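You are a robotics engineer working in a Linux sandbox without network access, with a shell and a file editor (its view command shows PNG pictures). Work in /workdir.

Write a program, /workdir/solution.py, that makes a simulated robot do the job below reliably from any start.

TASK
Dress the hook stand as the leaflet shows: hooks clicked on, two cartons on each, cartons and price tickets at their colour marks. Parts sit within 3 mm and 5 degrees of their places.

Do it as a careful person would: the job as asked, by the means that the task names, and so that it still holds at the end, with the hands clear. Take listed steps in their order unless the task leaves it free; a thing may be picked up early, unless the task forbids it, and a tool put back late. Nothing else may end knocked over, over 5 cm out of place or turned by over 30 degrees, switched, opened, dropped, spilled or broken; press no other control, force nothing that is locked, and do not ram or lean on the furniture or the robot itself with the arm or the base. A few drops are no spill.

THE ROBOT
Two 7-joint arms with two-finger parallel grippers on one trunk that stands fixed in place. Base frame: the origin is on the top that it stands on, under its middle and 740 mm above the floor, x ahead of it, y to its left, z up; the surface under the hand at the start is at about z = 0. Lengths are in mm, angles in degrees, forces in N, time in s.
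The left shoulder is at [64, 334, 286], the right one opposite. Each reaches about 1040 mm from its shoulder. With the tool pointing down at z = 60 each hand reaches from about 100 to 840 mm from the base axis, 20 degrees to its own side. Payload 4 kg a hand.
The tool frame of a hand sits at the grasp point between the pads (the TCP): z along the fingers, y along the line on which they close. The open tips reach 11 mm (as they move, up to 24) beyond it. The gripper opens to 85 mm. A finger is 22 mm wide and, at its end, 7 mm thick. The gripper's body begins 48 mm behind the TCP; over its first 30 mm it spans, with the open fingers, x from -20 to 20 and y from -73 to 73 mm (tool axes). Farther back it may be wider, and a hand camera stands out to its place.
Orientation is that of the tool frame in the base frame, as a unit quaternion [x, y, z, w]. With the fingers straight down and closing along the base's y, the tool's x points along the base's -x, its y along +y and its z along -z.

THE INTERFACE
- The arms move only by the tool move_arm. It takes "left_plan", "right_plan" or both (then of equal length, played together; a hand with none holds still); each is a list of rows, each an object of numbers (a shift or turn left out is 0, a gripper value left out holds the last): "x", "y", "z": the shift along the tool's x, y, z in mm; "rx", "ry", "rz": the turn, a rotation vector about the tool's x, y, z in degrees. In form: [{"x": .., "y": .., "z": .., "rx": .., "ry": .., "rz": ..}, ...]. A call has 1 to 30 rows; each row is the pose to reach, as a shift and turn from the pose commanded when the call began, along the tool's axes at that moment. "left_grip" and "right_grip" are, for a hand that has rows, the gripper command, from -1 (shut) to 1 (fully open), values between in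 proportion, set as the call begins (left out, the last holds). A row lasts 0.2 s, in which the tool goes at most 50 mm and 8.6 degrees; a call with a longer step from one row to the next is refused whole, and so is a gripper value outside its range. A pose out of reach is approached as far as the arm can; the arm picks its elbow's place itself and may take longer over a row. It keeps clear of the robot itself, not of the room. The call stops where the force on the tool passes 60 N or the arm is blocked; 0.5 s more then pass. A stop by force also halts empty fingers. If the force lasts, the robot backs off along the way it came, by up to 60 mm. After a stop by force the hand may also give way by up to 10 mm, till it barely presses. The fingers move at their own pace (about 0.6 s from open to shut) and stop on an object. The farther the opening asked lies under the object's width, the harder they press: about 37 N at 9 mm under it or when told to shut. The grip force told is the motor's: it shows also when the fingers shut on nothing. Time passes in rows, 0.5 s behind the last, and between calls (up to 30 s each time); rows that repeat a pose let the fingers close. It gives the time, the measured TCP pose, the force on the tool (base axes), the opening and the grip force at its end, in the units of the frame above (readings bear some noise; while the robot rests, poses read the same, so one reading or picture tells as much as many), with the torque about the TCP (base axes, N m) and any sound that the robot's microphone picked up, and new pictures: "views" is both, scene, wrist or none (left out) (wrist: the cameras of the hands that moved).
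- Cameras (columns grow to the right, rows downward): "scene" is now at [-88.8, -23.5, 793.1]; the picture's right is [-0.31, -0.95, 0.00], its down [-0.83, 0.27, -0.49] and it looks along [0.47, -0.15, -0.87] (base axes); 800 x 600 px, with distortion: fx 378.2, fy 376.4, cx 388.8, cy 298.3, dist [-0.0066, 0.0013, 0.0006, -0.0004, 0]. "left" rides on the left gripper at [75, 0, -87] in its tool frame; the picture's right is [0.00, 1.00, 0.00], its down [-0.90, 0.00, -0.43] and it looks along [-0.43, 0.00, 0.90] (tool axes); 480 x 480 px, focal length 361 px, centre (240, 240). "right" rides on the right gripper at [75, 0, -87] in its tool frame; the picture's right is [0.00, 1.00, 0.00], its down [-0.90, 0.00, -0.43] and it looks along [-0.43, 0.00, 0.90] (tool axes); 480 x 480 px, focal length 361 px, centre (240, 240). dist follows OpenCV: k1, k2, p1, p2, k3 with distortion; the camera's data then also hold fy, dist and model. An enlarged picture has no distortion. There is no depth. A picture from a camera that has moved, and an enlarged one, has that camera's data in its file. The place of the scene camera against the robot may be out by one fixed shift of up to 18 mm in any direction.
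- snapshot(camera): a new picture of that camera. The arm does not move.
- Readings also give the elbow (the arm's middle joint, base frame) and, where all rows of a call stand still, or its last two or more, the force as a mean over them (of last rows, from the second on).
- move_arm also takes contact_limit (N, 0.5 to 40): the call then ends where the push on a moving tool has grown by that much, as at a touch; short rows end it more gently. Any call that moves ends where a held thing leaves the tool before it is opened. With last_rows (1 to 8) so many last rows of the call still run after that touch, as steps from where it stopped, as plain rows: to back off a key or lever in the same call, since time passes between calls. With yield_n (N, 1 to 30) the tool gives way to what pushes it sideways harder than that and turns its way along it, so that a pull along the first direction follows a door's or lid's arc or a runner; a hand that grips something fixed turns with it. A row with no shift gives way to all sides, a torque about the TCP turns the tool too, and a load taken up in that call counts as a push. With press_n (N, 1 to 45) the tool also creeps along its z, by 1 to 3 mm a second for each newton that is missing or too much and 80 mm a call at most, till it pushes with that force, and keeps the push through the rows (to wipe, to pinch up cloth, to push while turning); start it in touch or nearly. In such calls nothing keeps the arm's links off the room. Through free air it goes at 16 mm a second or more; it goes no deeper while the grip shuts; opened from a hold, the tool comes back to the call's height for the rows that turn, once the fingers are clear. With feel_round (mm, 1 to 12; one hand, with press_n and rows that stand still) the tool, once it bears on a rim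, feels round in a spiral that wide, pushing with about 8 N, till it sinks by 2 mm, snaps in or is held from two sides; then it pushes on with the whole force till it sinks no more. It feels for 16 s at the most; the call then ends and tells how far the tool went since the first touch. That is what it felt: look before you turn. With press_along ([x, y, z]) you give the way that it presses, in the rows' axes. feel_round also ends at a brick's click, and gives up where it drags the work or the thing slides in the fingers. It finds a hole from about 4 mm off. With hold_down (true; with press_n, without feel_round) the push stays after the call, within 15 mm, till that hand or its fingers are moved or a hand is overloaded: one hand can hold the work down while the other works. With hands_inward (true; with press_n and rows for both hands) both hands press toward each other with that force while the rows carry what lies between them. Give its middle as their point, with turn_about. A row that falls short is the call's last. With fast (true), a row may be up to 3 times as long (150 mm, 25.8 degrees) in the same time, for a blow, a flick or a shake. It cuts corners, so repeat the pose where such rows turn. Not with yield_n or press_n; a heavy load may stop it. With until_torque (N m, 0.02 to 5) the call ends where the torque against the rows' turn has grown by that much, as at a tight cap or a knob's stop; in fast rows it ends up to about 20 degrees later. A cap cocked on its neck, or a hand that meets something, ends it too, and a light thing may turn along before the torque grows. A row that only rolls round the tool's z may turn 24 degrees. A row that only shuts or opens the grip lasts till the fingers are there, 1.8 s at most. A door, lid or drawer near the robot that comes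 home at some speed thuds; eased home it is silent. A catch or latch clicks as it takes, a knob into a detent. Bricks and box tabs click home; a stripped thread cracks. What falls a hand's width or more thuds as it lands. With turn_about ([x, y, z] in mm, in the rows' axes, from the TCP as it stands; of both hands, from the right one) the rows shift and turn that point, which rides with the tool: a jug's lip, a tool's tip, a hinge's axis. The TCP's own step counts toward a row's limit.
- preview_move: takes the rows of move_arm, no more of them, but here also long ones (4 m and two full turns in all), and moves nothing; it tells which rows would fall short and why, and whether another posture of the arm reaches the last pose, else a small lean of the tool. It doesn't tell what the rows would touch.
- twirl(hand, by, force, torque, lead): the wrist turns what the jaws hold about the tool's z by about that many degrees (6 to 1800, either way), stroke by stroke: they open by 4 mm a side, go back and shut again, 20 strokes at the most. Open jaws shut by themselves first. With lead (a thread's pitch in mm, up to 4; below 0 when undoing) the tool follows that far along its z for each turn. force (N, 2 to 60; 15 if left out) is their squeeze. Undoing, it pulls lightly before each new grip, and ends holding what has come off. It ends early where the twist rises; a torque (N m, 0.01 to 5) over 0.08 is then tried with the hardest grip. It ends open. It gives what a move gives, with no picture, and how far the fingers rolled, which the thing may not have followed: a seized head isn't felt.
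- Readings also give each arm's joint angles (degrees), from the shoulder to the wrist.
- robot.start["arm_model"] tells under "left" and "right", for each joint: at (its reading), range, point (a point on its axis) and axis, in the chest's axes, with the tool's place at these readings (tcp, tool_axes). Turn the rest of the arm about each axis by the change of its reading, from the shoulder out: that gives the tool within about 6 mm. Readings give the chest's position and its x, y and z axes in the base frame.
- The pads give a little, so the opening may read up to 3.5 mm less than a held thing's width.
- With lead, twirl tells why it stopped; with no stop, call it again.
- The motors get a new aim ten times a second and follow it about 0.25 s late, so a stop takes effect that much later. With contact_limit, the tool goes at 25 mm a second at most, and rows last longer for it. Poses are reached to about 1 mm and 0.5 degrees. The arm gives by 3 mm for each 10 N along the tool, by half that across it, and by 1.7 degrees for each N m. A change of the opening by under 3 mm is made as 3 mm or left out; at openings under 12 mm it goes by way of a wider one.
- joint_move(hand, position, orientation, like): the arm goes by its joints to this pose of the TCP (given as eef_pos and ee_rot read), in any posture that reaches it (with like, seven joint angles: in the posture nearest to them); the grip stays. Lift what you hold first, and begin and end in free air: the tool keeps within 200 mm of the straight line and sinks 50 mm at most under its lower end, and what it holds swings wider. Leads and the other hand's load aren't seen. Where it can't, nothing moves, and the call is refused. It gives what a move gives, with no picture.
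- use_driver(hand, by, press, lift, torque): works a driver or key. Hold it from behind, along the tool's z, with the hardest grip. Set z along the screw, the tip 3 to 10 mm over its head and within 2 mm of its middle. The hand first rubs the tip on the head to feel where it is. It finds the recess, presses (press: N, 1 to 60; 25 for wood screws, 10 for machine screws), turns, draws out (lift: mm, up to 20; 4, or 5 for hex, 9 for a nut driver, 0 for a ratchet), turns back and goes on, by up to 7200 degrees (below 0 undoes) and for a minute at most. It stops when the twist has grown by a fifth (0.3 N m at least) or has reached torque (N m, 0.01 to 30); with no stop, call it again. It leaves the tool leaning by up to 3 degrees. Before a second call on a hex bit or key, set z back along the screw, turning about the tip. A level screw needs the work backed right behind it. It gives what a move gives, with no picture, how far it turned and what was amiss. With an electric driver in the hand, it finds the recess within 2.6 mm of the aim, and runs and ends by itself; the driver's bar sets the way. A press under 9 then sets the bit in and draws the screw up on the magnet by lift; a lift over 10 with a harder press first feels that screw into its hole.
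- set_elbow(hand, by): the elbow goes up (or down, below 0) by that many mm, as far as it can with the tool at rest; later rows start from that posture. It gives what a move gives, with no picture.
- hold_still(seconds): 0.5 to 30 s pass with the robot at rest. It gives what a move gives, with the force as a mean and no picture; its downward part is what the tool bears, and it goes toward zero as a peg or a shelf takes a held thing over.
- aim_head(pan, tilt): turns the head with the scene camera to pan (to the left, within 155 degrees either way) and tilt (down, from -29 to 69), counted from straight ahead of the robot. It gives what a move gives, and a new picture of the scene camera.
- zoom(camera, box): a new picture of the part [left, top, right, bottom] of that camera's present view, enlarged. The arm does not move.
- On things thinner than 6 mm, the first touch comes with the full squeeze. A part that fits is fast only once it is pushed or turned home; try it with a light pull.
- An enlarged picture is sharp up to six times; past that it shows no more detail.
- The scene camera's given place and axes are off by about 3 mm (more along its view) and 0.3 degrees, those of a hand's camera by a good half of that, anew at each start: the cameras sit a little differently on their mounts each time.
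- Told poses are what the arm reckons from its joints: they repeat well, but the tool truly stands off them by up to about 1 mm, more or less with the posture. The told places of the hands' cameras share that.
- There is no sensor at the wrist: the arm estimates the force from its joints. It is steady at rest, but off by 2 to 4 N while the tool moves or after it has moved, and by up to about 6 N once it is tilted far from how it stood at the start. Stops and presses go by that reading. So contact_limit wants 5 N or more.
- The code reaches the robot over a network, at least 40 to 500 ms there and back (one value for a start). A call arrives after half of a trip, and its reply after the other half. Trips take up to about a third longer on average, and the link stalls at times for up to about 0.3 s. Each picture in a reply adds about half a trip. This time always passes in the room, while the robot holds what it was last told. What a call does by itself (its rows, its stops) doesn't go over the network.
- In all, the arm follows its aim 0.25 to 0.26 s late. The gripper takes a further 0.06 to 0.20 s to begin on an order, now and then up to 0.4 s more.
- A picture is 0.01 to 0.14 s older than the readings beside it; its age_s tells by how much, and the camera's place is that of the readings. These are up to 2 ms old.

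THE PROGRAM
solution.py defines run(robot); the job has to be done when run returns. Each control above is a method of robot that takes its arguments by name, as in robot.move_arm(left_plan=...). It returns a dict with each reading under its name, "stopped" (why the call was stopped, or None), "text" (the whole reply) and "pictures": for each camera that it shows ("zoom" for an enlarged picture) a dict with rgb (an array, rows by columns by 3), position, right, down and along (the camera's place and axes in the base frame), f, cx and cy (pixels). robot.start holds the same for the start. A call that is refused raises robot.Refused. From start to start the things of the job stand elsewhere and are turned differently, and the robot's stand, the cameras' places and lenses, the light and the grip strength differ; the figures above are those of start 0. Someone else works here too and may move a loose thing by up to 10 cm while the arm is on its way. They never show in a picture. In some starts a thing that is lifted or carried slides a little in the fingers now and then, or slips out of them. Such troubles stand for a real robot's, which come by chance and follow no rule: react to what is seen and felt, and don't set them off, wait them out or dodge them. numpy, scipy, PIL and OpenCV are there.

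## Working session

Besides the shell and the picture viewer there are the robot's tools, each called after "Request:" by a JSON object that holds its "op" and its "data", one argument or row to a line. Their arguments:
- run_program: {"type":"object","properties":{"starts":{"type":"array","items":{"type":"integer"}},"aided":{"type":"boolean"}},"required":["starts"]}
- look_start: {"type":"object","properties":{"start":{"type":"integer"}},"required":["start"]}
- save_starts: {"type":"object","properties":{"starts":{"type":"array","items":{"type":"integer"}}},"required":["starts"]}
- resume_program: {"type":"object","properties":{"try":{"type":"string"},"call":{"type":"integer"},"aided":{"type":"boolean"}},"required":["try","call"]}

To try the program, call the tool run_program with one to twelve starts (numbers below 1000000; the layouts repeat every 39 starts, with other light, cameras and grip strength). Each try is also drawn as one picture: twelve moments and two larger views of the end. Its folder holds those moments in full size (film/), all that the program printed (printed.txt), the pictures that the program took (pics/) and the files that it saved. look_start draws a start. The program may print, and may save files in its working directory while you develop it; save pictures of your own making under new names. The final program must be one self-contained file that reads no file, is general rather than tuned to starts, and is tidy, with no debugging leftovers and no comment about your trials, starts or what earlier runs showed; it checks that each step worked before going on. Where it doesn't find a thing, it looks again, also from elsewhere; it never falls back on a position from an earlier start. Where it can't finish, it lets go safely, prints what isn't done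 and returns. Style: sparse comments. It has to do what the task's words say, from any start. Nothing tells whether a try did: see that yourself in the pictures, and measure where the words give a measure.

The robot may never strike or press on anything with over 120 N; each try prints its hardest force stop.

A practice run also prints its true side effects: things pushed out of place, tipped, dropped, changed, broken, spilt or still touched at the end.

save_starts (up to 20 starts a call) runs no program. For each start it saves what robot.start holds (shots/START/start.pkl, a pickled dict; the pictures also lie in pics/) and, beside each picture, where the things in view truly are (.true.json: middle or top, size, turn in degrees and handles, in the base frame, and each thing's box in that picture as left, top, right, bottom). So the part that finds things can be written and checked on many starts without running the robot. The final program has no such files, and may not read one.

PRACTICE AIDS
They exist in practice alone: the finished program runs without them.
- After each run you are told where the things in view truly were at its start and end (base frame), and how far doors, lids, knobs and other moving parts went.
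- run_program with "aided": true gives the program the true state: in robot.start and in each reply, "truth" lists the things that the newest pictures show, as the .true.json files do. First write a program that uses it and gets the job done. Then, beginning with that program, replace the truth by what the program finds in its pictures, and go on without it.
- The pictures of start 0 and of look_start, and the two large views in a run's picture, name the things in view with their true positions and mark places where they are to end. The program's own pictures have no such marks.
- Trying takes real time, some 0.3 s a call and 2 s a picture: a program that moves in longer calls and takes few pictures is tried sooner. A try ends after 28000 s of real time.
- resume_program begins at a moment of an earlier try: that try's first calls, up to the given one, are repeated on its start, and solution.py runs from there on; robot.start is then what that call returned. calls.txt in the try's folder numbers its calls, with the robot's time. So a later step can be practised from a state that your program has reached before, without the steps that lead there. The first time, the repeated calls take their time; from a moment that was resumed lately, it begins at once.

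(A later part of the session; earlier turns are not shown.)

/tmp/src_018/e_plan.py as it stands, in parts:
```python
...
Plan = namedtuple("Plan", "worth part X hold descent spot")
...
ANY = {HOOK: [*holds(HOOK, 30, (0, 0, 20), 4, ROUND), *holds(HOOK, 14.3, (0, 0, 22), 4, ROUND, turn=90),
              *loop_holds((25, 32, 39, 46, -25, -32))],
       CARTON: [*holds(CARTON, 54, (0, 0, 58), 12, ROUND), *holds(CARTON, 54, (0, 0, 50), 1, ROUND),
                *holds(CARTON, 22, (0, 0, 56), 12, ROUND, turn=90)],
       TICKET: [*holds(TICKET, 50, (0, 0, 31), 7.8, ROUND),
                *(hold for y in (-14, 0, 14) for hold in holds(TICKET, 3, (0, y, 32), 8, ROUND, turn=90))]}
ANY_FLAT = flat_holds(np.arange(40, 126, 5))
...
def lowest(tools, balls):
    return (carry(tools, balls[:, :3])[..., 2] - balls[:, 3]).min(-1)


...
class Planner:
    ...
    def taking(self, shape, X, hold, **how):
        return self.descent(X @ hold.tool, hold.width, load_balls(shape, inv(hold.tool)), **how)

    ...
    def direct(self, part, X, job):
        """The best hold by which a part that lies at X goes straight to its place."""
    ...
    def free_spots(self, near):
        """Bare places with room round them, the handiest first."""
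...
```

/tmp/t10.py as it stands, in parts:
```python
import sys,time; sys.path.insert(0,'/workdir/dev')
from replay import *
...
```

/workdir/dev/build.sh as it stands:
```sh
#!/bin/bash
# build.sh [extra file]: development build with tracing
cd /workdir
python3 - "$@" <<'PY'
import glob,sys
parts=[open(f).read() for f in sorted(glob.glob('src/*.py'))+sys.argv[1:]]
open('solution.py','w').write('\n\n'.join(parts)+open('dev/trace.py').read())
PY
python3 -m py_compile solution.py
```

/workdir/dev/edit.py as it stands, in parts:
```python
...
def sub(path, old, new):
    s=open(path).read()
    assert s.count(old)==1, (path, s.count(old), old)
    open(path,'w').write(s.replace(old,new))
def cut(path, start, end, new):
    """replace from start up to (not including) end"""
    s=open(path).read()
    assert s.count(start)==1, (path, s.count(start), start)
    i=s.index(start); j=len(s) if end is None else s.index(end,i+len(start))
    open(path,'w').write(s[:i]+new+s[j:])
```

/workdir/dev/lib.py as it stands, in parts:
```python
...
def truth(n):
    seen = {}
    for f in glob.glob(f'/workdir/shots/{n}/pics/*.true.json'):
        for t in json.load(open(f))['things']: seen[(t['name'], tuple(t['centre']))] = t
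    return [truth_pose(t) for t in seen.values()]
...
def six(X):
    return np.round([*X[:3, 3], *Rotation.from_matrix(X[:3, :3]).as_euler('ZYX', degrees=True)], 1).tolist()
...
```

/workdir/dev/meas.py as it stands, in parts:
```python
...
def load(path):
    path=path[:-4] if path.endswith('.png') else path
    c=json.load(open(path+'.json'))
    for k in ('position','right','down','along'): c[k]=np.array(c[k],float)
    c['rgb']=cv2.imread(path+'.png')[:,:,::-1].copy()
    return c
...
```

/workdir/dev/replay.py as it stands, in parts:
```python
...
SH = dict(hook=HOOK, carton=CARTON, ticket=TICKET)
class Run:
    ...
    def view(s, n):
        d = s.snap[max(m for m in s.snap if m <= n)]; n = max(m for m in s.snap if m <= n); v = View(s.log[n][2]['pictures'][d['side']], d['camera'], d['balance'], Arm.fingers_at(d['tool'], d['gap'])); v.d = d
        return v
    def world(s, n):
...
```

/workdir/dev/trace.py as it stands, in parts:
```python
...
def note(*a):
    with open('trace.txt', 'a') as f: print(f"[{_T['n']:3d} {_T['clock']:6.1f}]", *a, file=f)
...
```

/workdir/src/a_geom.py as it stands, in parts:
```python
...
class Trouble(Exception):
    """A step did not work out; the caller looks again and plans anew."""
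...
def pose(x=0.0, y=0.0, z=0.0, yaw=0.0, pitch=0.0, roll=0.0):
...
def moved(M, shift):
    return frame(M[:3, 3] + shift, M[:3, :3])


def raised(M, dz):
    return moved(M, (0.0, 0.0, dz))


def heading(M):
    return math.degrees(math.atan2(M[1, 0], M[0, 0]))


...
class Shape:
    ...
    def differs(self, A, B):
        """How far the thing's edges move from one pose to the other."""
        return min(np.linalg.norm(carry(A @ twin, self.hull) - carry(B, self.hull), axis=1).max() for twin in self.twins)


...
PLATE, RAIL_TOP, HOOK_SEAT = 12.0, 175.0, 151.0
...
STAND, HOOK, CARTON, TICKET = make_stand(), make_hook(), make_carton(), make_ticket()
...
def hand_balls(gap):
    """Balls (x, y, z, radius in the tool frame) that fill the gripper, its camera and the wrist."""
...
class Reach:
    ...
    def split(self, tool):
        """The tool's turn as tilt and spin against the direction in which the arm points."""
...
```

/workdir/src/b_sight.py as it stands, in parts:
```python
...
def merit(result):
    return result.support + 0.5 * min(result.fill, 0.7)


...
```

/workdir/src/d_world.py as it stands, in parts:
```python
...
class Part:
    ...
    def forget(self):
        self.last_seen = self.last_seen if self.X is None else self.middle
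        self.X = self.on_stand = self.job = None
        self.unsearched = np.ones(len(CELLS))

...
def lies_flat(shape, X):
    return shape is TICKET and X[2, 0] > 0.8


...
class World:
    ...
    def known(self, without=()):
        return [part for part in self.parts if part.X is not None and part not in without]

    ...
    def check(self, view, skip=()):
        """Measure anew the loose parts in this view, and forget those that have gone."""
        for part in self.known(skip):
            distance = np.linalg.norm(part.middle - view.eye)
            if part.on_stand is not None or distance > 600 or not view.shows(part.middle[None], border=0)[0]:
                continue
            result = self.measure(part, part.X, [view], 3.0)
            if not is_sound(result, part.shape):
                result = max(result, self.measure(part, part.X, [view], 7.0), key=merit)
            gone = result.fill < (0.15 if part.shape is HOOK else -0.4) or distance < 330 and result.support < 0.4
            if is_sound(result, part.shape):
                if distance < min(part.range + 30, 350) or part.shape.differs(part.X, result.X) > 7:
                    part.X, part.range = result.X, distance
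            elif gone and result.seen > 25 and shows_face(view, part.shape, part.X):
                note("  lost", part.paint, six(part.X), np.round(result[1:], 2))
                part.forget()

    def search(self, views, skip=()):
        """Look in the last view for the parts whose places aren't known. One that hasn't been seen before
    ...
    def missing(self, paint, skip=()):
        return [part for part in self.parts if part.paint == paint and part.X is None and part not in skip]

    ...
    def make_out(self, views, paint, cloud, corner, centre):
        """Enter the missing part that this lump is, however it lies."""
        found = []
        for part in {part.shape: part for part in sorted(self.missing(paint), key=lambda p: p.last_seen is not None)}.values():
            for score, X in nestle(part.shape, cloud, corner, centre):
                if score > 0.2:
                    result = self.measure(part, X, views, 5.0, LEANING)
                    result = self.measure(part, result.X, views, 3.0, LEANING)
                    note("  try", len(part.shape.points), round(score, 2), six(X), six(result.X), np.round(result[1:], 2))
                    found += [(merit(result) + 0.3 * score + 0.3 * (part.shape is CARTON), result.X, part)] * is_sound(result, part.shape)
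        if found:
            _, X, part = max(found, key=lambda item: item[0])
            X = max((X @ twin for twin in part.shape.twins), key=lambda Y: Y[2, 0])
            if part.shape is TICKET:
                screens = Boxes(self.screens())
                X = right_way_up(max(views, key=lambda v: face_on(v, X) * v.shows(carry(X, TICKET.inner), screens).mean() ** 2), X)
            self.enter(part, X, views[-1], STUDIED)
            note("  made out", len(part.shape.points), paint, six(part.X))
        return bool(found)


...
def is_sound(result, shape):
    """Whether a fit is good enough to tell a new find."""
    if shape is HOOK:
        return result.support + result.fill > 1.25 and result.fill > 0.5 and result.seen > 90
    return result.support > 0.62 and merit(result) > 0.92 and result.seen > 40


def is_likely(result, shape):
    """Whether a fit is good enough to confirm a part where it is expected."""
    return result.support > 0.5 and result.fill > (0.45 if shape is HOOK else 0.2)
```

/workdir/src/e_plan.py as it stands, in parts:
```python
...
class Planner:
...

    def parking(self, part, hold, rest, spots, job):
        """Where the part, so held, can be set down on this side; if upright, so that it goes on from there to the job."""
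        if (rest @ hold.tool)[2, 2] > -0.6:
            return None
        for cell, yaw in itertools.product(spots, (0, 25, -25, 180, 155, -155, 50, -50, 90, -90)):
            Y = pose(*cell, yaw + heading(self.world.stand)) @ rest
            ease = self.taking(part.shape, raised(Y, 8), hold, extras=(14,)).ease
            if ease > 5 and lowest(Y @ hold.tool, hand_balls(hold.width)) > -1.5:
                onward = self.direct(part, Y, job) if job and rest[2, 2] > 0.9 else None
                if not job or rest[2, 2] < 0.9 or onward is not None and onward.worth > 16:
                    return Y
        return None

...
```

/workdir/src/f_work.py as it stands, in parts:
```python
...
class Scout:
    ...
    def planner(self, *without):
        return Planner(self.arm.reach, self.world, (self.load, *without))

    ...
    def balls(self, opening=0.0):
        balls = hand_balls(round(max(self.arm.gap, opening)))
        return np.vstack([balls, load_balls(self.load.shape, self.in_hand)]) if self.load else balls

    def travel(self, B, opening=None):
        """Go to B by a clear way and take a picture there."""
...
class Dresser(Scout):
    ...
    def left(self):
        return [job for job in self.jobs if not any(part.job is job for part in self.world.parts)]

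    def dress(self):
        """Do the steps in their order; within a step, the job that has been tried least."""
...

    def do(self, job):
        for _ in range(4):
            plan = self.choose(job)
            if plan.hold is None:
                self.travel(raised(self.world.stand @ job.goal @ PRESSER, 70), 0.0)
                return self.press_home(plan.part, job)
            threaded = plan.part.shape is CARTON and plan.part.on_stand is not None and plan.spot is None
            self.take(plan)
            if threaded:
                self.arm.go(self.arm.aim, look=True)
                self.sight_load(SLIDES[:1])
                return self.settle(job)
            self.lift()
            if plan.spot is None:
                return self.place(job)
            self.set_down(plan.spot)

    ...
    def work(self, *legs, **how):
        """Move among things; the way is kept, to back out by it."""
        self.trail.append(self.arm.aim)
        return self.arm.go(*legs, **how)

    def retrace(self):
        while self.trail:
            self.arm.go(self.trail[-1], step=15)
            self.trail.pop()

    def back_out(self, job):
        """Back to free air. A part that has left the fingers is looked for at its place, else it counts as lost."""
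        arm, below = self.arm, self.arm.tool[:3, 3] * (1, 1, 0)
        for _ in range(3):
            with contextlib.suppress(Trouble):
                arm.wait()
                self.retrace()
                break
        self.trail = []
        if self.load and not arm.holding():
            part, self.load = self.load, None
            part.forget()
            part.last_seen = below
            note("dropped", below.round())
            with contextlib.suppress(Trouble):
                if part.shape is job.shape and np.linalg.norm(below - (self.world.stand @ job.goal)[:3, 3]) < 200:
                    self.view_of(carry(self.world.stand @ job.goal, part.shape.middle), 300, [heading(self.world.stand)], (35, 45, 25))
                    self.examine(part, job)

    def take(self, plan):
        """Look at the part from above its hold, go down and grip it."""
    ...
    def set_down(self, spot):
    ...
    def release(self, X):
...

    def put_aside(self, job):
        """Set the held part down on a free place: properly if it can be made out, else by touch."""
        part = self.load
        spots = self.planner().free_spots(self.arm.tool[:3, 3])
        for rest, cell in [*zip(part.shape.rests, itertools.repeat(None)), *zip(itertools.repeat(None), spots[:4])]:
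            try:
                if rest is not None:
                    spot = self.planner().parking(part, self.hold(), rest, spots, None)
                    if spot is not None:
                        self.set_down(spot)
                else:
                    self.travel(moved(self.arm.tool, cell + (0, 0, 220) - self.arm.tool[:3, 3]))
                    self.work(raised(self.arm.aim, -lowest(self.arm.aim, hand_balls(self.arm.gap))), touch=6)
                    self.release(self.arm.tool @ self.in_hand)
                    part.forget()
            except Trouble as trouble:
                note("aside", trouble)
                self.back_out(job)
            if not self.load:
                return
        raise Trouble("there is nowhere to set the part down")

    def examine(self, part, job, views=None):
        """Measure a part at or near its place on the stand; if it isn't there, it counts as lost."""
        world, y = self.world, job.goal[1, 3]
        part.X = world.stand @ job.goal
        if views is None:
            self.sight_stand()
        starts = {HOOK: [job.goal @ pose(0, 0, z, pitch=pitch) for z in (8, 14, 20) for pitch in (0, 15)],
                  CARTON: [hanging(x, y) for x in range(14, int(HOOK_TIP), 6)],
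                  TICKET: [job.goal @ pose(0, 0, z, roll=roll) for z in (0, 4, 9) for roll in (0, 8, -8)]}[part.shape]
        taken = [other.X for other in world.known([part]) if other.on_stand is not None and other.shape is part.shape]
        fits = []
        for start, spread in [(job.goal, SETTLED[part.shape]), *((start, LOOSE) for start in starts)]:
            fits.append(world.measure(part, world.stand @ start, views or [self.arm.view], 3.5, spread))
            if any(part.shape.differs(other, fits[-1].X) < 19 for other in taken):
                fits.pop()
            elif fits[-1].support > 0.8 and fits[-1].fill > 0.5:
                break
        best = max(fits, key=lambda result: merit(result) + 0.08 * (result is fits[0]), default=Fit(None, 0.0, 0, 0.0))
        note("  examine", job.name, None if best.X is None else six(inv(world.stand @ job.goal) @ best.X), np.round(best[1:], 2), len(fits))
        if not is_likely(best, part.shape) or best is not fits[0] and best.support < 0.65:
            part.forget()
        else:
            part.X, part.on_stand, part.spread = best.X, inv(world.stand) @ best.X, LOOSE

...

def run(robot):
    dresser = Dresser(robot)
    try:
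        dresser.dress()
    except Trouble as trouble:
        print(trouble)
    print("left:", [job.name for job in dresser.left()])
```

```bash
cd /workdir; cat dev/edit.py dev/lib.py dev/sum.py; cat > /tmp/e20.py <<'E'
import sys; sys.path.insert(0,'/workdir/dev')
from edit import *
sub(D,'''                    found += [(merit(result) + 0.3 * score + 0.3 * (part.shape is CARTON), result.X, part)] * is_sound(result, part.shape)
''','''                    if is_sound(result, part.shape):
                        found.append((merit(result) + 0.3 * score + 0.3 * (part.shape is CARTON), result.X, part))
''')
E
python3 /tmp/e20.py; python3 /tmp/t10.py 5
```

```text
A,B,C,D,E,F=['/workdir/src/'+n+'.py' for n in ('a_geom','b_sight','c_arm','d_world','e_plan','f_work')]
def sub(path, old, new):
    s=open(path).read()
    assert s.count(old)==1, (path, s.count(old), old)
    open(path,'w').write(s.replace(old,new))
def cut(path, start, end, new):
    """replace from start up to (not including) end"""
    s=open(path).read()
    assert s.count(start)==1, (path, s.count(start), start)
    i=s.index(start); j=len(s) if end is None else s.index(end,i+len(start))
    open(path,'w').write(s[:i]+new+s[j:])
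"""Loads the program's parts into one namespace, and saved pictures / truth."""
import glob, json, pickle, sys, os
import numpy as np, cv2
def source():
    return '\n\n'.join(open(f).read() for f in sorted(glob.glob('/workdir/src/*.py')))
for _f in sorted(glob.glob('/workdir/src/*.py')):
    exec(compile(open(_f).read(), _f, 'exec'), globals())
def picture(path):
    path = path[:-4] if path.endswith('.png') else path
    c = json.load(open(path + '.json'))
    for k in ('position', 'right', 'down', 'along'): c[k] = np.array(c[k], float)
    c['rgb'] = cv2.imread(path + '.png')[:, :, ::-1].copy()
    return c
def start(n): return pickle.load(open(f'/workdir/shots/{n}/start.pkl', 'rb'))
NAMES = {'plaster': 'red', 'floss': 'green', 'bud': 'blue', 'hair tie': 'yellow'}
def truth_pose(t):
    c = t['centre']
    if 'hook' in t['name'] and 'stand' not in t['name']:
        return 'hook', 'metal', pose(c[0], c[1], 0.6, t['yaw'] - 90) @ pose(-40, 0, 0, pitch=5)
    for k in ('carton', 'ticket'):
        if t['name'].endswith(k):
            return k, NAMES[t['name'][:-len(k) - 1]], pose(c[0], c[1], t['foot_top_z'][0], t['yaw'] - 90)
    if 'hook stand' in t['name']:
        return 'stand', 'dark', pose(c[0], c[1], 0, t['yaw'] - 90) @ pose(-50)
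    return t['name'], None, pose(*c, t['yaw'])
def truth(n):
    seen = {}
    for f in glob.glob(f'/workdir/shots/{n}/pics/*.true.json'):
        for t in json.load(open(f))['things']: seen[(t['name'], tuple(t['centre']))] = t
    return [truth_pose(t) for t in seen.values()]
def draw(view, items, k=2, rot=False, blocks=None):
    """items: (shape, X, bgr)"""
    im = cv2.resize(np.clip(view.rgb[:, :, ::-1], 0, 255).astype(np.uint8), None, fx=k, fy=k, interpolation=cv2.INTER_CUBIC)
    for shape, X, col in items:
        e = view.edges(shape, X, 'metal', 1, blocks or NOTHING)
        if e is None: continue
        for (u, v), o in zip(view.project(e[0])[0] * k, e[5]):
            cv2.circle(im, (int((u - .5) * 16), int((v - .5) * 16)), 14 if o else 8, col, -1, cv2.LINE_AA, 4)
    return im[::-1, ::-1].copy() if rot else im
def classes(view):
    col = dict(table=(120, 160, 180), metal=(255, 255, 255), red=(0, 0, 255), green=(0, 200, 0), blue=(255, 80, 0), yellow=(0, 230, 255))
    return np.clip(sum(view.paint(k)[..., None] * np.array(c) for k, c in col.items()), 0, 255).astype(np.uint8)
def grid(ims, cols, path='/tmp/m.png'):
    h, w = max(i.shape[0] for i in ims), max(i.shape[1] for i in ims)
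    ims = [np.pad(i, ((0, h - i.shape[0]), (0, w - i.shape[1]), (0, 0))) for i in ims]
    while len(ims) % cols: ims.append(ims[0] * 0)
    cv2.imwrite(path, np.vstack([np.hstack(ims[i:i + cols]) for i in range(0, len(ims), cols)]))
def six(X):
    return np.round([*X[:3, 3], *Rotation.from_matrix(X[:3, :3]).as_euler('ZYX', degrees=True)], 1).tolist()
np.set_printoptions(suppress=True, linewidth=200)
def replies(run):
    out = []
    with open(f'/workdir/runs/{run}/replies.pkl', 'rb') as f:
        while True:
            try: name, args, r = pickle.load(f)
            except EOFError: return out
            for p in (r.get('pictures') or {}).values(): p['rgb'] = cv2.imdecode(p['rgb'], 1)
            out.append((name, args, r))
class Fake:
    class Refused(Exception): pass
    class End(BaseException): pass
    def __init__(s, run, upto=10**9):
        s.log = replies(run); s.start = s.log[0][2]; s.i = 0; s.upto = upto
    def __getattr__(s, name):
        def call(**args):
            s.i += 1
            if s.i >= min(len(s.log), s.upto + 1): raise Fake.End('end of record')
            n, a, r = s.log[s.i]
            if n != name: raise Fake.End(f'call {s.i}: recorded {n}, now {name}')
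            if 'refused' in r: raise Fake.Refused(r['refused'])
            return r
        return call
def views_of(run, side):
    R = Fake(run); arm = Arm(R, side); out = []
    for i, (name, a, r) in enumerate(R.log[1:], 1):
        if side in (r.get('pictures') or {}) and side + '_eef_pos' in r:
            arm.take_in(r); v = arm.develop(); v.n = i; v.tool = arm.tool; out.append(v)
    return R, arm, out

NOTES = False
def note(*a):
    if NOTES: print(*a)
"""sum.py PREFIX: troubles per run"""
import sys,glob,re
for d in sorted((d for a in sys.argv[1:] for d in glob.glob(f'/workdir/runs/{a}*')),key=lambda d:[int(x) for x in re.findall(r'\d+',d)]):
    L=open(d+'/trace.txt').read().splitlines(); job=''; print('##',d.split('/')[-1],L[-1][:12])
    for l in L:
        if '=====' in l: job=l.split('===== ')[1]
        elif re.search(r'HARNESS|TROUBLE|trouble|dropped|aside|lost|REFUSED|Error|seek stand|thud|pop|crack|left the tool',l): print('  ',job,'|',l[:170])
        elif 'slot' in l and 'slot 0.0' not in l: print('  ',job,'|',l[:100])
        elif '  off ' in l:
            v=[float(x) for x in re.findall(r'-?\d+\.\d*',l.split('off')[1])]
            if sum(x*x for x in v[:3])**.5>2 or v[3]>3.5: print('  ',job,'|',l[:100])
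        elif '  load ' in l:
            v=eval(re.search(r'load \w+ (\[.*?\])',l).group(1))
            if max(map(abs,v))>3.5: print('  ',job,'|',l[:120])
        elif ' take ' in l and not l.endswith('None'): print('  ',job,'| shift',l[:170])
## 018_start0 [295, 351, 353, 417] [ 358. -291.   31.] 1872 0.3
  try 284 0.43 [349.7, -263.7, 28.1, -74.0, 2.3, 88.1] [350.2, -262.3, 27.4, -73.9, 2.0, 90.6] [  0.75 595.     0.53]
  try 284 0.43 [344.1, -269.0, 31.1, -80.5, 3.8, -101.4] [347.2, -267.0, 25.7, -82.9, -0.0, -90.9] [  0.7  567.     0.22]
  try 284 0.42 [352.0, -262.9, 33.3, -79.7, 12.9, 62.8] [353.5, -262.5, 39.2, -77.5, 17.9, 74.6] [  0.66 602.     0.37]
  try 284 0.36 [348.1, -271.7, 39.1, -82.4, 9.2, -130.1] [348.6, -270.4, 31.9, -82.4, 5.9, -105.7] [  0.61 553.     0.14]
  try 284 0.36 [352.7, -265.6, 21.0, -78.4, -2.1, 35.4] [355.0, -265.4, 23.5, -77.5, -3.8, 42.4] [  0.55 594.     0.27]
  made out 284 metal [350.2, -262.3, 27.4, -73.9, 2.0, 90.6]
time 1.3
## 018_start7 [350, 379, 436, 488] [ 417. -367.   35.] 2360 0.3
  try 284 0.57 [392.3, -372.2, 41.3, 5.0, -9.9, 179.8] [390.7, -368.4, 36.8, 2.5, -12.1, 171.3] [  0.67 505.     0.29]
  try 284 0.55 [391.0, -372.2, 36.3, 24.6, -47.9, 165.5] [394.1, -369.4, 31.3, 22.6, -52.7, 161.9] [  0.51 334.     0.2 ]
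  try 284 0.53 [401.1, -373.8, 15.3, 5.8, -21.8, -9.3] [400.6, -369.5, 14.6, 3.0, -21.5, 0.3] [  0.92 574.     0.57]
  try 284 0.52 [403.0, -383.7, 32.0, 16.4, -45.7, -110.7] [400.5, -381.9, 26.8, 12.7, -45.4, -112.8] [  0.52 397.     0.16]
  try 284 0.5 [400.3, -383.8, 29.3, 4.9, -22.6, -93.6] [396.5, -384.6, 27.3, 4.1, -17.3, -93.5] [  0.61 548.     0.25]
  made out 284 metal [400.6, -369.5, 14.6, 3.0, -21.5, 0.3]
time 1.2
## 017_start13 [295, 493] [ 280. -170.   21.] 975 0.2
  try 284 0.45 [308.4, -169.0, 15.8, -170.4, 16.0, 13.0] [309.9, -165.2, 19.7, -167.0, 17.9, 2.9] [  0.54 204.     0.41]
  try 284 0.45 [303.8, -166.7, 13.5, -169.3, 9.9, 3.4] [309.9, -165.2, 19.7, -166.9, 17.9, 2.7] [  0.56 204.     0.41]
  try 284 0.43 [295.1, -179.5, 36.1, -167.9, 28.6, 115.9] [300.1, -176.1, 40.6, -162.8, 30.1, 110.6] [  0.65 164.     0.23]
  try 284 0.43 [300.4, -175.8, 41.9, -162.6, 33.2, 113.8] [301.1, -175.0, 42.9, -160.7, 33.3, 111.1] [  0.67 161.     0.28]
  try 284 0.42 [287.1, -182.7, 24.1, 97.6, -79.1, -178.5] [285.8, -185.2, 32.0, 133.1, -72.8, 154.9] [  0.15 182.     0.2 ]
time 0.7
## 017_start13 [430, 502, 509] [179. -39.  20.] 1174 0.2
  try 284 0.44 [176.1, -21.7, 7.3, -79.3, 10.3, -0.6] [172.1, -21.8, 3.1, -76.4, 7.3, -11.8] [  0.57 325.     0.4 ]
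  try 284 0.39 [163.9, -27.1, 20.3, -77.3, 6.7, -101.2] [165.4, -26.6, 15.1, -78.4, -1.9, -102.0] [  0.53 292.     0.27]
  try 284 0.37 [170.7, -24.2, 11.1, -76.0, 8.6, -39.3] [172.4, -21.7, 6.7, -77.2, 8.3, -21.2] [  0.57 315.     0.3 ]
  try 284 0.37 [178.2, -26.8, 30.5, -78.4, 14.9, 176.1] [177.7, -23.4, 28.3, -78.3, 12.0, -179.9] [  0.71 335.     0.49]
  try 284 0.35 [187.3, -19.9, 14.4, -76.2, 6.3, 75.6] [186.4, -20.4, 11.3, -75.1, 3.0, 83.1] [  0.54 319.     0.39]
time 1.0
## 018_start1 [261, 504] [ 300. -695.   11.] 0 0.1
time 0.1
```

View /workdir/start0/pics/000_scene.png

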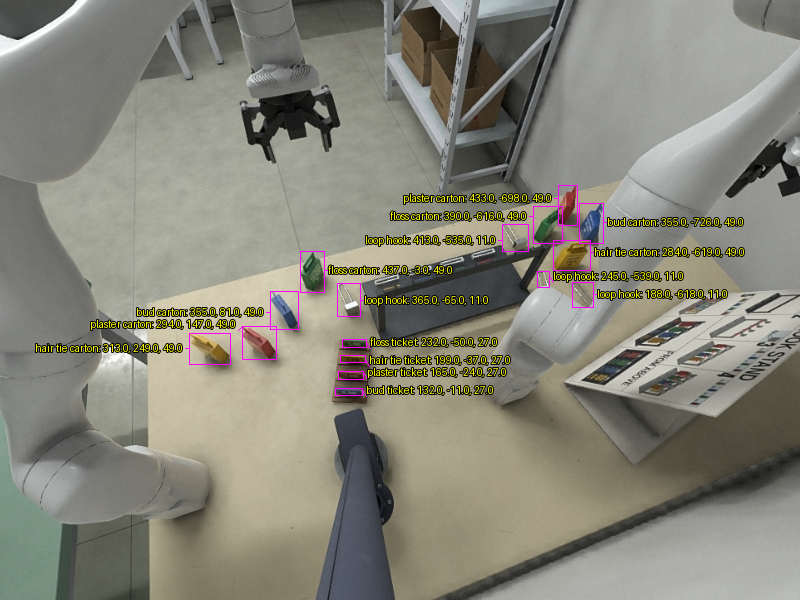

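View /tmp/m.png

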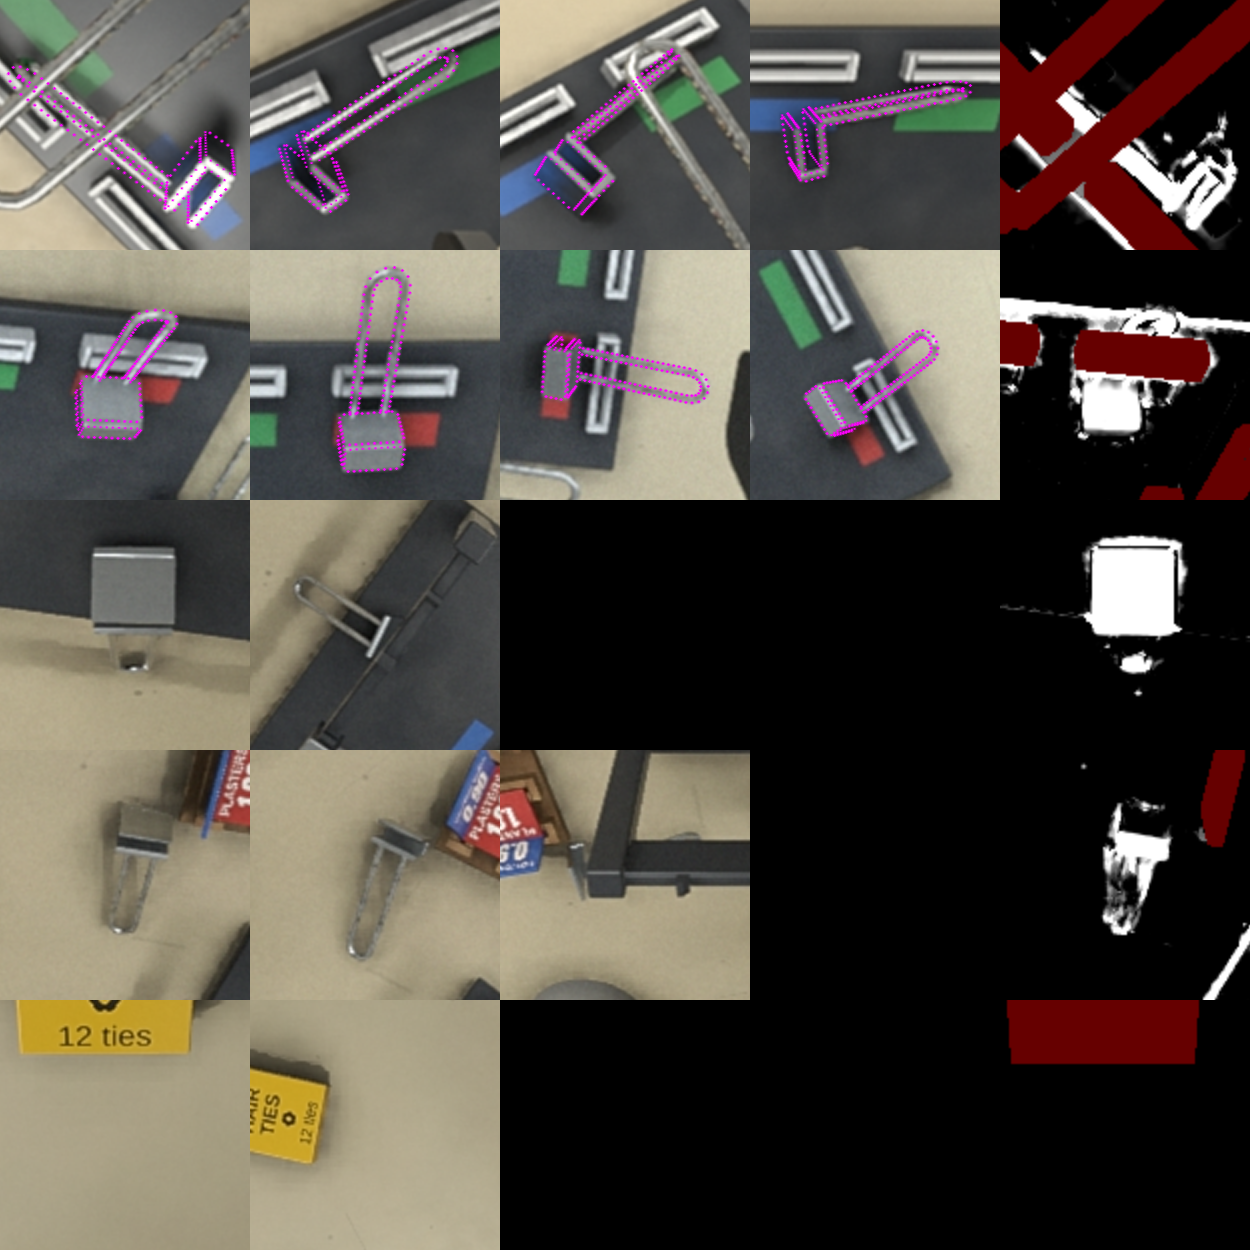

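```bash
cd /workdir; cat > /tmp/e21.py <<'E'
import sys; sys.path.insert(0,'/workdir/dev')
from edit import *
sub(D,'''                    if is_sound(result, part.shape):
                        found.append(''','''                    if is_sound(result, part.shape) or len(views) > 4 and is_likely(result, part.shape):
                        found.append(''')
cut(E,'    def parking(self',None,'''    def goes_on(self, part, X, job):
        """Whether a part that lies at X is easily taken to its place, or else stood upright."""
        shape = part.shape
        if X[2, 2] > 0.9 or lies_flat(shape, X):
            plan = self.direct(part, X, job)
            return plan is not None and plan.worth > (16 if X[2, 2] > 0.9 else 4)
        return any(self.taking(shape, X, hold).ease > 3.5 for hold in ANY[shape]
                   if hold.tool[2, 2] < -0.6 and (X @ hold.tool)[2, 2] < -0.5)

    def parking(self, part, hold, rest, spots, job):
        """Where the part, so held, can be set down on this side; with a job, so that it goes on from there."""
        if (rest @ hold.tool)[2, 2] > -0.6 or lowest(rest @ hold.tool, hand_balls(hold.width)) < -1.5:
            return None
        places = (pose(*cell, yaw + heading(self.world.stand)) @ rest
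                  for cell, yaw in itertools.product(spots, (0, 25, -25, 180, 155, -155, 50, -50, 90, -90, 130, -130)))
        room = (Y for Y in places if self.taking(part.shape, raised(Y, 8), hold, extras=(14,)).ease > 5)
        return next((Y for Y in itertools.islice(room, 30) if not job or self.goes_on(part, Y, job)), None)

    def shifting(self, part, job):
        """A hold by which the part can be set down elsewhere, upright if that can be, and so be taken anew."""
        shape, X = part.shape, part.X
        takes = [(self.taking(shape, X, hold), hold) for hold in (ANY_FLAT if lies_flat(shape, X) else ANY[shape])
                 if (X @ hold.tool)[2, 2] < -0.3]
        takes = sorted((take for take in takes if take[0].ease > 1),
                       key=lambda take: 3 * (X @ take[1].tool)[2, 2] - take[0].ease)
        spots = self.free_spots(part.middle) if takes else ()
        for onward, rest in itertools.product({job, None} if job is None else (job, None), shape.rests):
            for descent, hold in [take for take in takes if (rest @ take[1].tool)[2, 2] < -0.6][:4]:
                spot = self.parking(part, hold, rest, spots, onward)
                if spot is not None:
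                    cost = (14 if rest[2, 2] > 0.9 else 24) + 10 * (onward is not job)
                    return Plan(2 * descent.ease - cost, part, X, hold, descent, spot)
        return None
''')
sub(E,'{job, None} if job is None else (job, None)','(job, None) if job else (None,)')
cut(F,'    def put_aside(self','    def examine(self','''    def put_aside(self, job):
        """Set the held part down on a free place: properly if it can be made out, else by touch."""
        part = self.load
        spots = self.planner().free_spots(self.arm.tool[:3, 3])
        ways = [functools.partial(self.park, spots, onward, rest) for onward in (job, None) for rest in part.shape.rests]
        for way in ways + [functools.partial(self.lay_down, cell) for cell in spots[:4]]:
            try:
                way()
            except Trouble as trouble:
                note("aside", trouble)
                self.back_out(job)
            if not self.load:
                return
        raise Trouble("there is nowhere to set the part down")

    def park(self, spots, job, rest):
        job = job if job and job.shape is self.load.shape else None
        spot = self.planner().parking(self.load, self.hold(), rest, spots, job)
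        if spot is not None:
            self.set_down(spot)

    def lay_down(self, cell):
        arm, part = self.arm, self.load
        self.travel(moved(arm.tool, cell + (0, 0, 220) - arm.tool[:3, 3]))
        self.work(raised(arm.aim, -lowest(arm.aim, hand_balls(arm.gap))), touch=6)
        self.release(arm.tool @ self.in_hand)
        part.forget()

''')
cut(F,'def run(robot):',None,'''def run(robot):
    try:
        dresser = Dresser(robot)
    except (Trouble, robot.Refused) as trouble:
        print(f"Nothing is done: {trouble}.")
        return
    try:
        dresser.dress()
    except Trouble as trouble:
        print(f"Stopped: {trouble}.")
    finally:
        dresser.stand_clear()
    undone = [job.name for job in dresser.left()] if dresser.jobs else ["all of it"]
    print(f"Not done: {', '.join(undone)}." if undone else "The stand is dressed.")
''')
sub(F,'''    def do(self, job):''','''    def stand_clear(self):
        """End with nothing in the fingers and the hand well above everything."""
        with contextlib.suppress(Trouble):
            self.retrace()
            if self.load:
                self.put_aside(None)
        with contextlib.suppress(Trouble):
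            if lowest(self.arm.tool, self.balls()) < RAIL_TOP + 40:
                self.travel(raised(self.arm.tool, RAIL_TOP + 50 - lowest(self.arm.tool, self.balls())))

    def do(self, job):''')
sub(F,'''if part.shape is job.shape and np.linalg''','''if job and part.shape is job.shape and np.linalg''')
E
python3 /tmp/e21.py; grep -n "facing\|floor\|RACK_TOP\|fallen" src/*.py | cut -c1-150; cat dev/buildh.sh; cat /tmp/t6.py
```

```text
src/a_geom.py:228:RACK_TOP = 17.0
src/a_geom.py:229:POCKET = Boxes([box((-6, 6), (-30, 30), (0, RACK_TOP)), box((-20, 20), (-33, 33), (0, RACK_FLOOR - 1))])
src/b_sight.py:157:        facing = [(face * sight).sum(1) < -0.04 for face in (shape.face_a, shape.face_b)]
src/b_sight.py:159:        corner, crease = shape.face_a + shape.face_b, facing[0] & facing[1]
src/b_sight.py:161:        keep = (facing[0] | facing[1] | (shape.side != 0)) & (np.abs((shape.along * sight).sum(1)) < 0.95)
src/b_sight.py:266:    low = np.floor(corners.min(0)).astype(int) - 3 * slack - 1
src/e_plan.py:107:        floor = min(LAYER + 5, lowest(ends, balls).min() - 3)
src/e_plan.py:115:            if self.reach.room(way) < room or lowest(way, balls).min() < floor:
#!/bin/bash
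# buildh.sh "(hook,carton,ticket rates)" SALT
cd /workdir; sed -e "s/__RATE__/$1/; s/__SALT__/$2/" dev/drop.py > /tmp/drop_h.py; dev/build.sh /tmp/drop_h.py
import sys,time; sys.path.insert(0,'/workdir/dev')
from replay import *
import lib
lib.NOTES=True
# first survey views of recorded runs through the new search
for run in ('017_start11','017_start6'):
    r=Run(run); ns=sorted(r.snap)[:12]; W=r.world(ns[3]); 
    for p in W.parts: p.X=None
    W.pockets=[]; vs=[]
    print(run,[ (c,six(X)[:4]) for k,c,X in truth(int(run.split('start')[1])) if k=='ticket'])
    for n in ns:
        vs.append(r.view(n)); W.search(vs[-6:]); W.chart(vs[-1]); h=W.lead([p for p in W.parts if p.X is None])
        print(n,len(W.known()),len(W.pockets),[(x.paint,x.spot.round()[:2].tolist()) for x in W.hints],'lead',None if h is None else (h.paint,h.spot.round()))
```

```bash
cd /workdir; cat > /tmp/t6.py <<'E'
import sys,time,glob,re; sys.path.insert(0,'/workdir/dev')
from replay import *
import lib,warnings; warnings.simplefilter('ignore')
for d in sorted(glob.glob('/workdir/runs/01[678]_*')):
    run=d.split('/')[-1]; r=Run(run)
    t=int(re.search(r'\[\s*(\d+)',[l for l in open(d+'/trace.txt') if '=====' in l][0]).group(1))
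    last=[i for i,x in enumerate(r.log) if 'refused' not in x[2]][t]
    ns=[n for n in sorted(r.snap) if n<=last]; W=r.world(ns[-1]); old=W.known(); nold=len(old); W.pockets=[]
    for p in W.parts: p.X=None
    vs=[r.view(n) for n in ns]; t0=time.time()
    for n in range(1,4): W.search((vs[n:3]+vs[:n]))
    for n in range(3,len(vs)): W.check(vs[n]); W.search(vs[:n+1][-6:])
    T=truth(int(run.split('start')[1])); bad=[]
    for p in W.known():
        e=min((p.shape.differs(p.X,X) for k,c,X in T if SH.get(k) is p.shape and c==p.paint),default=99)
        if e>6: bad.append((p.paint,round(e),six(p.X)))
    print(run,len(vs),'old',nold,'new',Counter(len(p.shape.points) for p in W.known()).values(),'hints',[(h.paint,h.spot.round()[:2].tolist(),round(float(h.size),2)) for h in W.hints if W.missing(h.paint)][:5],bad,round(time.time()-t0))
E
timeout 560 python3 /tmp/t6.py 2>&1 | grep -v "replay ended" | cut -c1-330
```

```text
016_start2 6 old 10 new dict_values([4, 8, 2]) hints [('red', [6.0, -123.0], 0.7), ('blue', [-31.0, -119.0], 0.19), ('red', [15.0, -549.0], 0.71), ('red', [2.0, -713.0], 0.15), ('blue', [23.0, -482.0], 0.65)] [('metal', 112, [122.1, -522.3, 0.0, 26.7, 4.9, -0.0])] 7
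016_start4 11 old 13 new dict_values([2, 8, 3]) hints [('metal', [-55.0, -122.0], 0.75), ('metal', [119.0, -120.0], 0.73), ('metal', [4.0, -323.0], 0.35), ('metal', [58.0, -516.0], 1.0), ('metal', [264.0, -433.0], 1.0)] [('blue', 6, [135.5, 13.6, -1.5, 108.6, -0.6, 0.3]), ('green', 10, [52.2, -137.5, 9.3, 160.7, -12.1, -0.7])] 1
016_start5 13 old 16 new dict_values([4, 8, 4]) hints [] [('metal', 240, [140.6, -601.8, 0.5, -14.5, 5.0, 0.3]), ('metal', 229, [141.5, -522.4, 0.9, -17.4, 4.7, 0.4])] 12
016_start6 10 old 15 new dict_values([4, 8, 3]) hints [('yellow', [176.0, -11.0], 0.49), ('yellow', [178.0, -6.0], 0.28), ('yellow', [177.0, -26.0], 0.18), ('yellow', [-127.0, -307.0], 1.0), ('yellow', [-40.0, -99.0], 0.47)] [('metal', 172, [169.1, -575.0, 0.5, -32.4, 4.9, 0.1])] 8
016_start7 5 old 16 new dict_values([4, 8, 2]) hints [('red', [120.0, -12.0], 1.0), ('blue', [90.0, -34.0], 1.0), ('red', [74.0, -690.0], 0.16), ('red', [96.0, -806.0], 0.13), ('red', [47.0, -531.0], 0.25)] [('green', 717, [199.7, -630.2, -0.4, 79.5, 0.2, 0.2])] 5
016_start8 9 old 16 new dict_values([4, 8, 4]) hints [] [] 9
017_start10 8 old 15 new dict_values([4, 8, 3]) hints [('blue', [-50.0, -154.0], 0.24), ('blue', [-43.0, -153.0], 0.32), ('blue', [-80.0, -533.0], 0.26)] [('metal', 146, [153.1, -628.1, -2.3, 34.3, 5.2, -0.1]), ('red', 14, [-2.4, -151.1, 9.7, 21.0, 0.4, 0.2])] 11
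017_start11 9 old 16 new dict_values([4, 8, 3]) hints [('red', [115.0, 110.0], 0.51), ('red', [-67.0, -744.0], 0.25), ('red', [-34.0, -468.0], 0.46)] [('yellow', 933, [176.1, -584.4, -0.2, 22.8, -0.3, 0.4])] 10
017_start12 5 old 11 new dict_values([4, 8, 3]) hints [('blue', [-75.0, -468.0], 0.71), ('blue', [84.0, -49.0], 0.16)] [('metal', 128, [128.0, -547.2, -0.1, 13.4, 5.1, 0.2])] 6
017_start13 10 old 14 new dict_values([3, 8, 3]) hints [('metal', [401.0, -118.0], 0.92), ('metal', [411.0, -208.0], 0.35), ('blue', [200.0, 21.0], 0.23), ('metal', [449.0, -19.0], 1.0), ('metal', [395.0, -118.0], 1.0)] [('blue', 10, [489.6, -684.7, 0.0, 105.7, -0.3, 0.1])] 10
017_start14 9 old 13 new dict_values([4, 8, 2]) hints [('red', [162.0, 13.0], 0.52), ('blue', [124.0, 12.0], 0.2), ('red', [19.0, -578.0], 0.85), ('blue', [47.0, -645.0], 0.38)] [('green', 822, [203.1, -674.2, -0.1, 137.3, 0.4, -0.2]), ('blue', 778, [292.0, -733.5, -0.1, 56.9, -0.3, -0.0])] 7
017_start15 12 old 14 new dict_values([4, 7, 3]) hints [('green', [412.0, 31.0], 0.13), ('blue', [119.0, 35.0], 0.21), ('green', [-71.0, -766.0], 0.16), ('green', [431.0, 41.0], 1.0), ('blue', [-54.0, -739.0], 0.19)] [('metal', 113, [116.4, -525.9, 1.2, -1.3, 5.2, -0.2]), ('blue', 981, [375.4, -789.6, -0.1, 101.7, 0.4, 0.2]), ('
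017_start6 11 old 15 new dict_values([4, 8, 3]) hints [('yellow', [64.0, -465.0], 0.53), ('yellow', [175.0, -11.0], 0.5)] [('metal', 172, [168.9, -575.5, 0.5, -32.3, 4.9, 0.1])] 7
017_start9 10 old 16 new dict_values([4, 8, 4]) hints [] [('metal', 153, [129.9, -571.3, 0.7, -17.0, 4.9, -0.0]), ('metal', 335, [69.2, -27.5, 0.8, 64.9, 5.1, 0.1])] 7
018_start0 11 old 15 new dict_values([4, 8, 3]) hints [('blue', [118.0, -9.0], 0.74), ('blue', [-11.0, -531.0], 0.61)] [('green', 13, [220.1, -46.3, 11.3, 158.5, -22.3, -0.5])] 10
018_start1 7 old 16 new dict_values([4, 8, 4]) hints [] [('green', 888, [406.6, -867.7, -0.3, 35.8, 0.1, -0.3])] 6
018_start7 11 old 16 new dict_values([4, 8, 4]) hints [] [('green', 718, [199.5, -630.7, -0.3, 79.7, 0.2, 0.2])] 6
018_start8 11 old 16 new dict_values([4, 8, 4]) hints [] [] 9
```

```bash
cd /workdir; cat >> dev/drop.py <<'E'
_do0, _left0, _fails, _skipped = Dresser.do, Dresser.left, Counter(), set()
def _do(self, job):
    try:
        return _do0(self, job)
    except Trouble as t:
        _fails[job.name] += 'left the tool' not in str(t)
        if _fails[job.name] >= 3:
            note('HARNESS skip', job.name); _skipped.add(job.name)
            _skipped.update(j.name for j in self.jobs if job.step < j.step < 3 and j.goal[1, 3] == job.goal[1, 3])
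        raise
Dresser.do = _do
Dresser.left = lambda self: [j for j in _left0(self) if j.name not in _skipped]
E
dev/buildh.sh "(0.008,0.005,0.007)" 1; rm -rf /tmp/src_019; cp -r src /tmp/src_019
```

```text
(no output)
```

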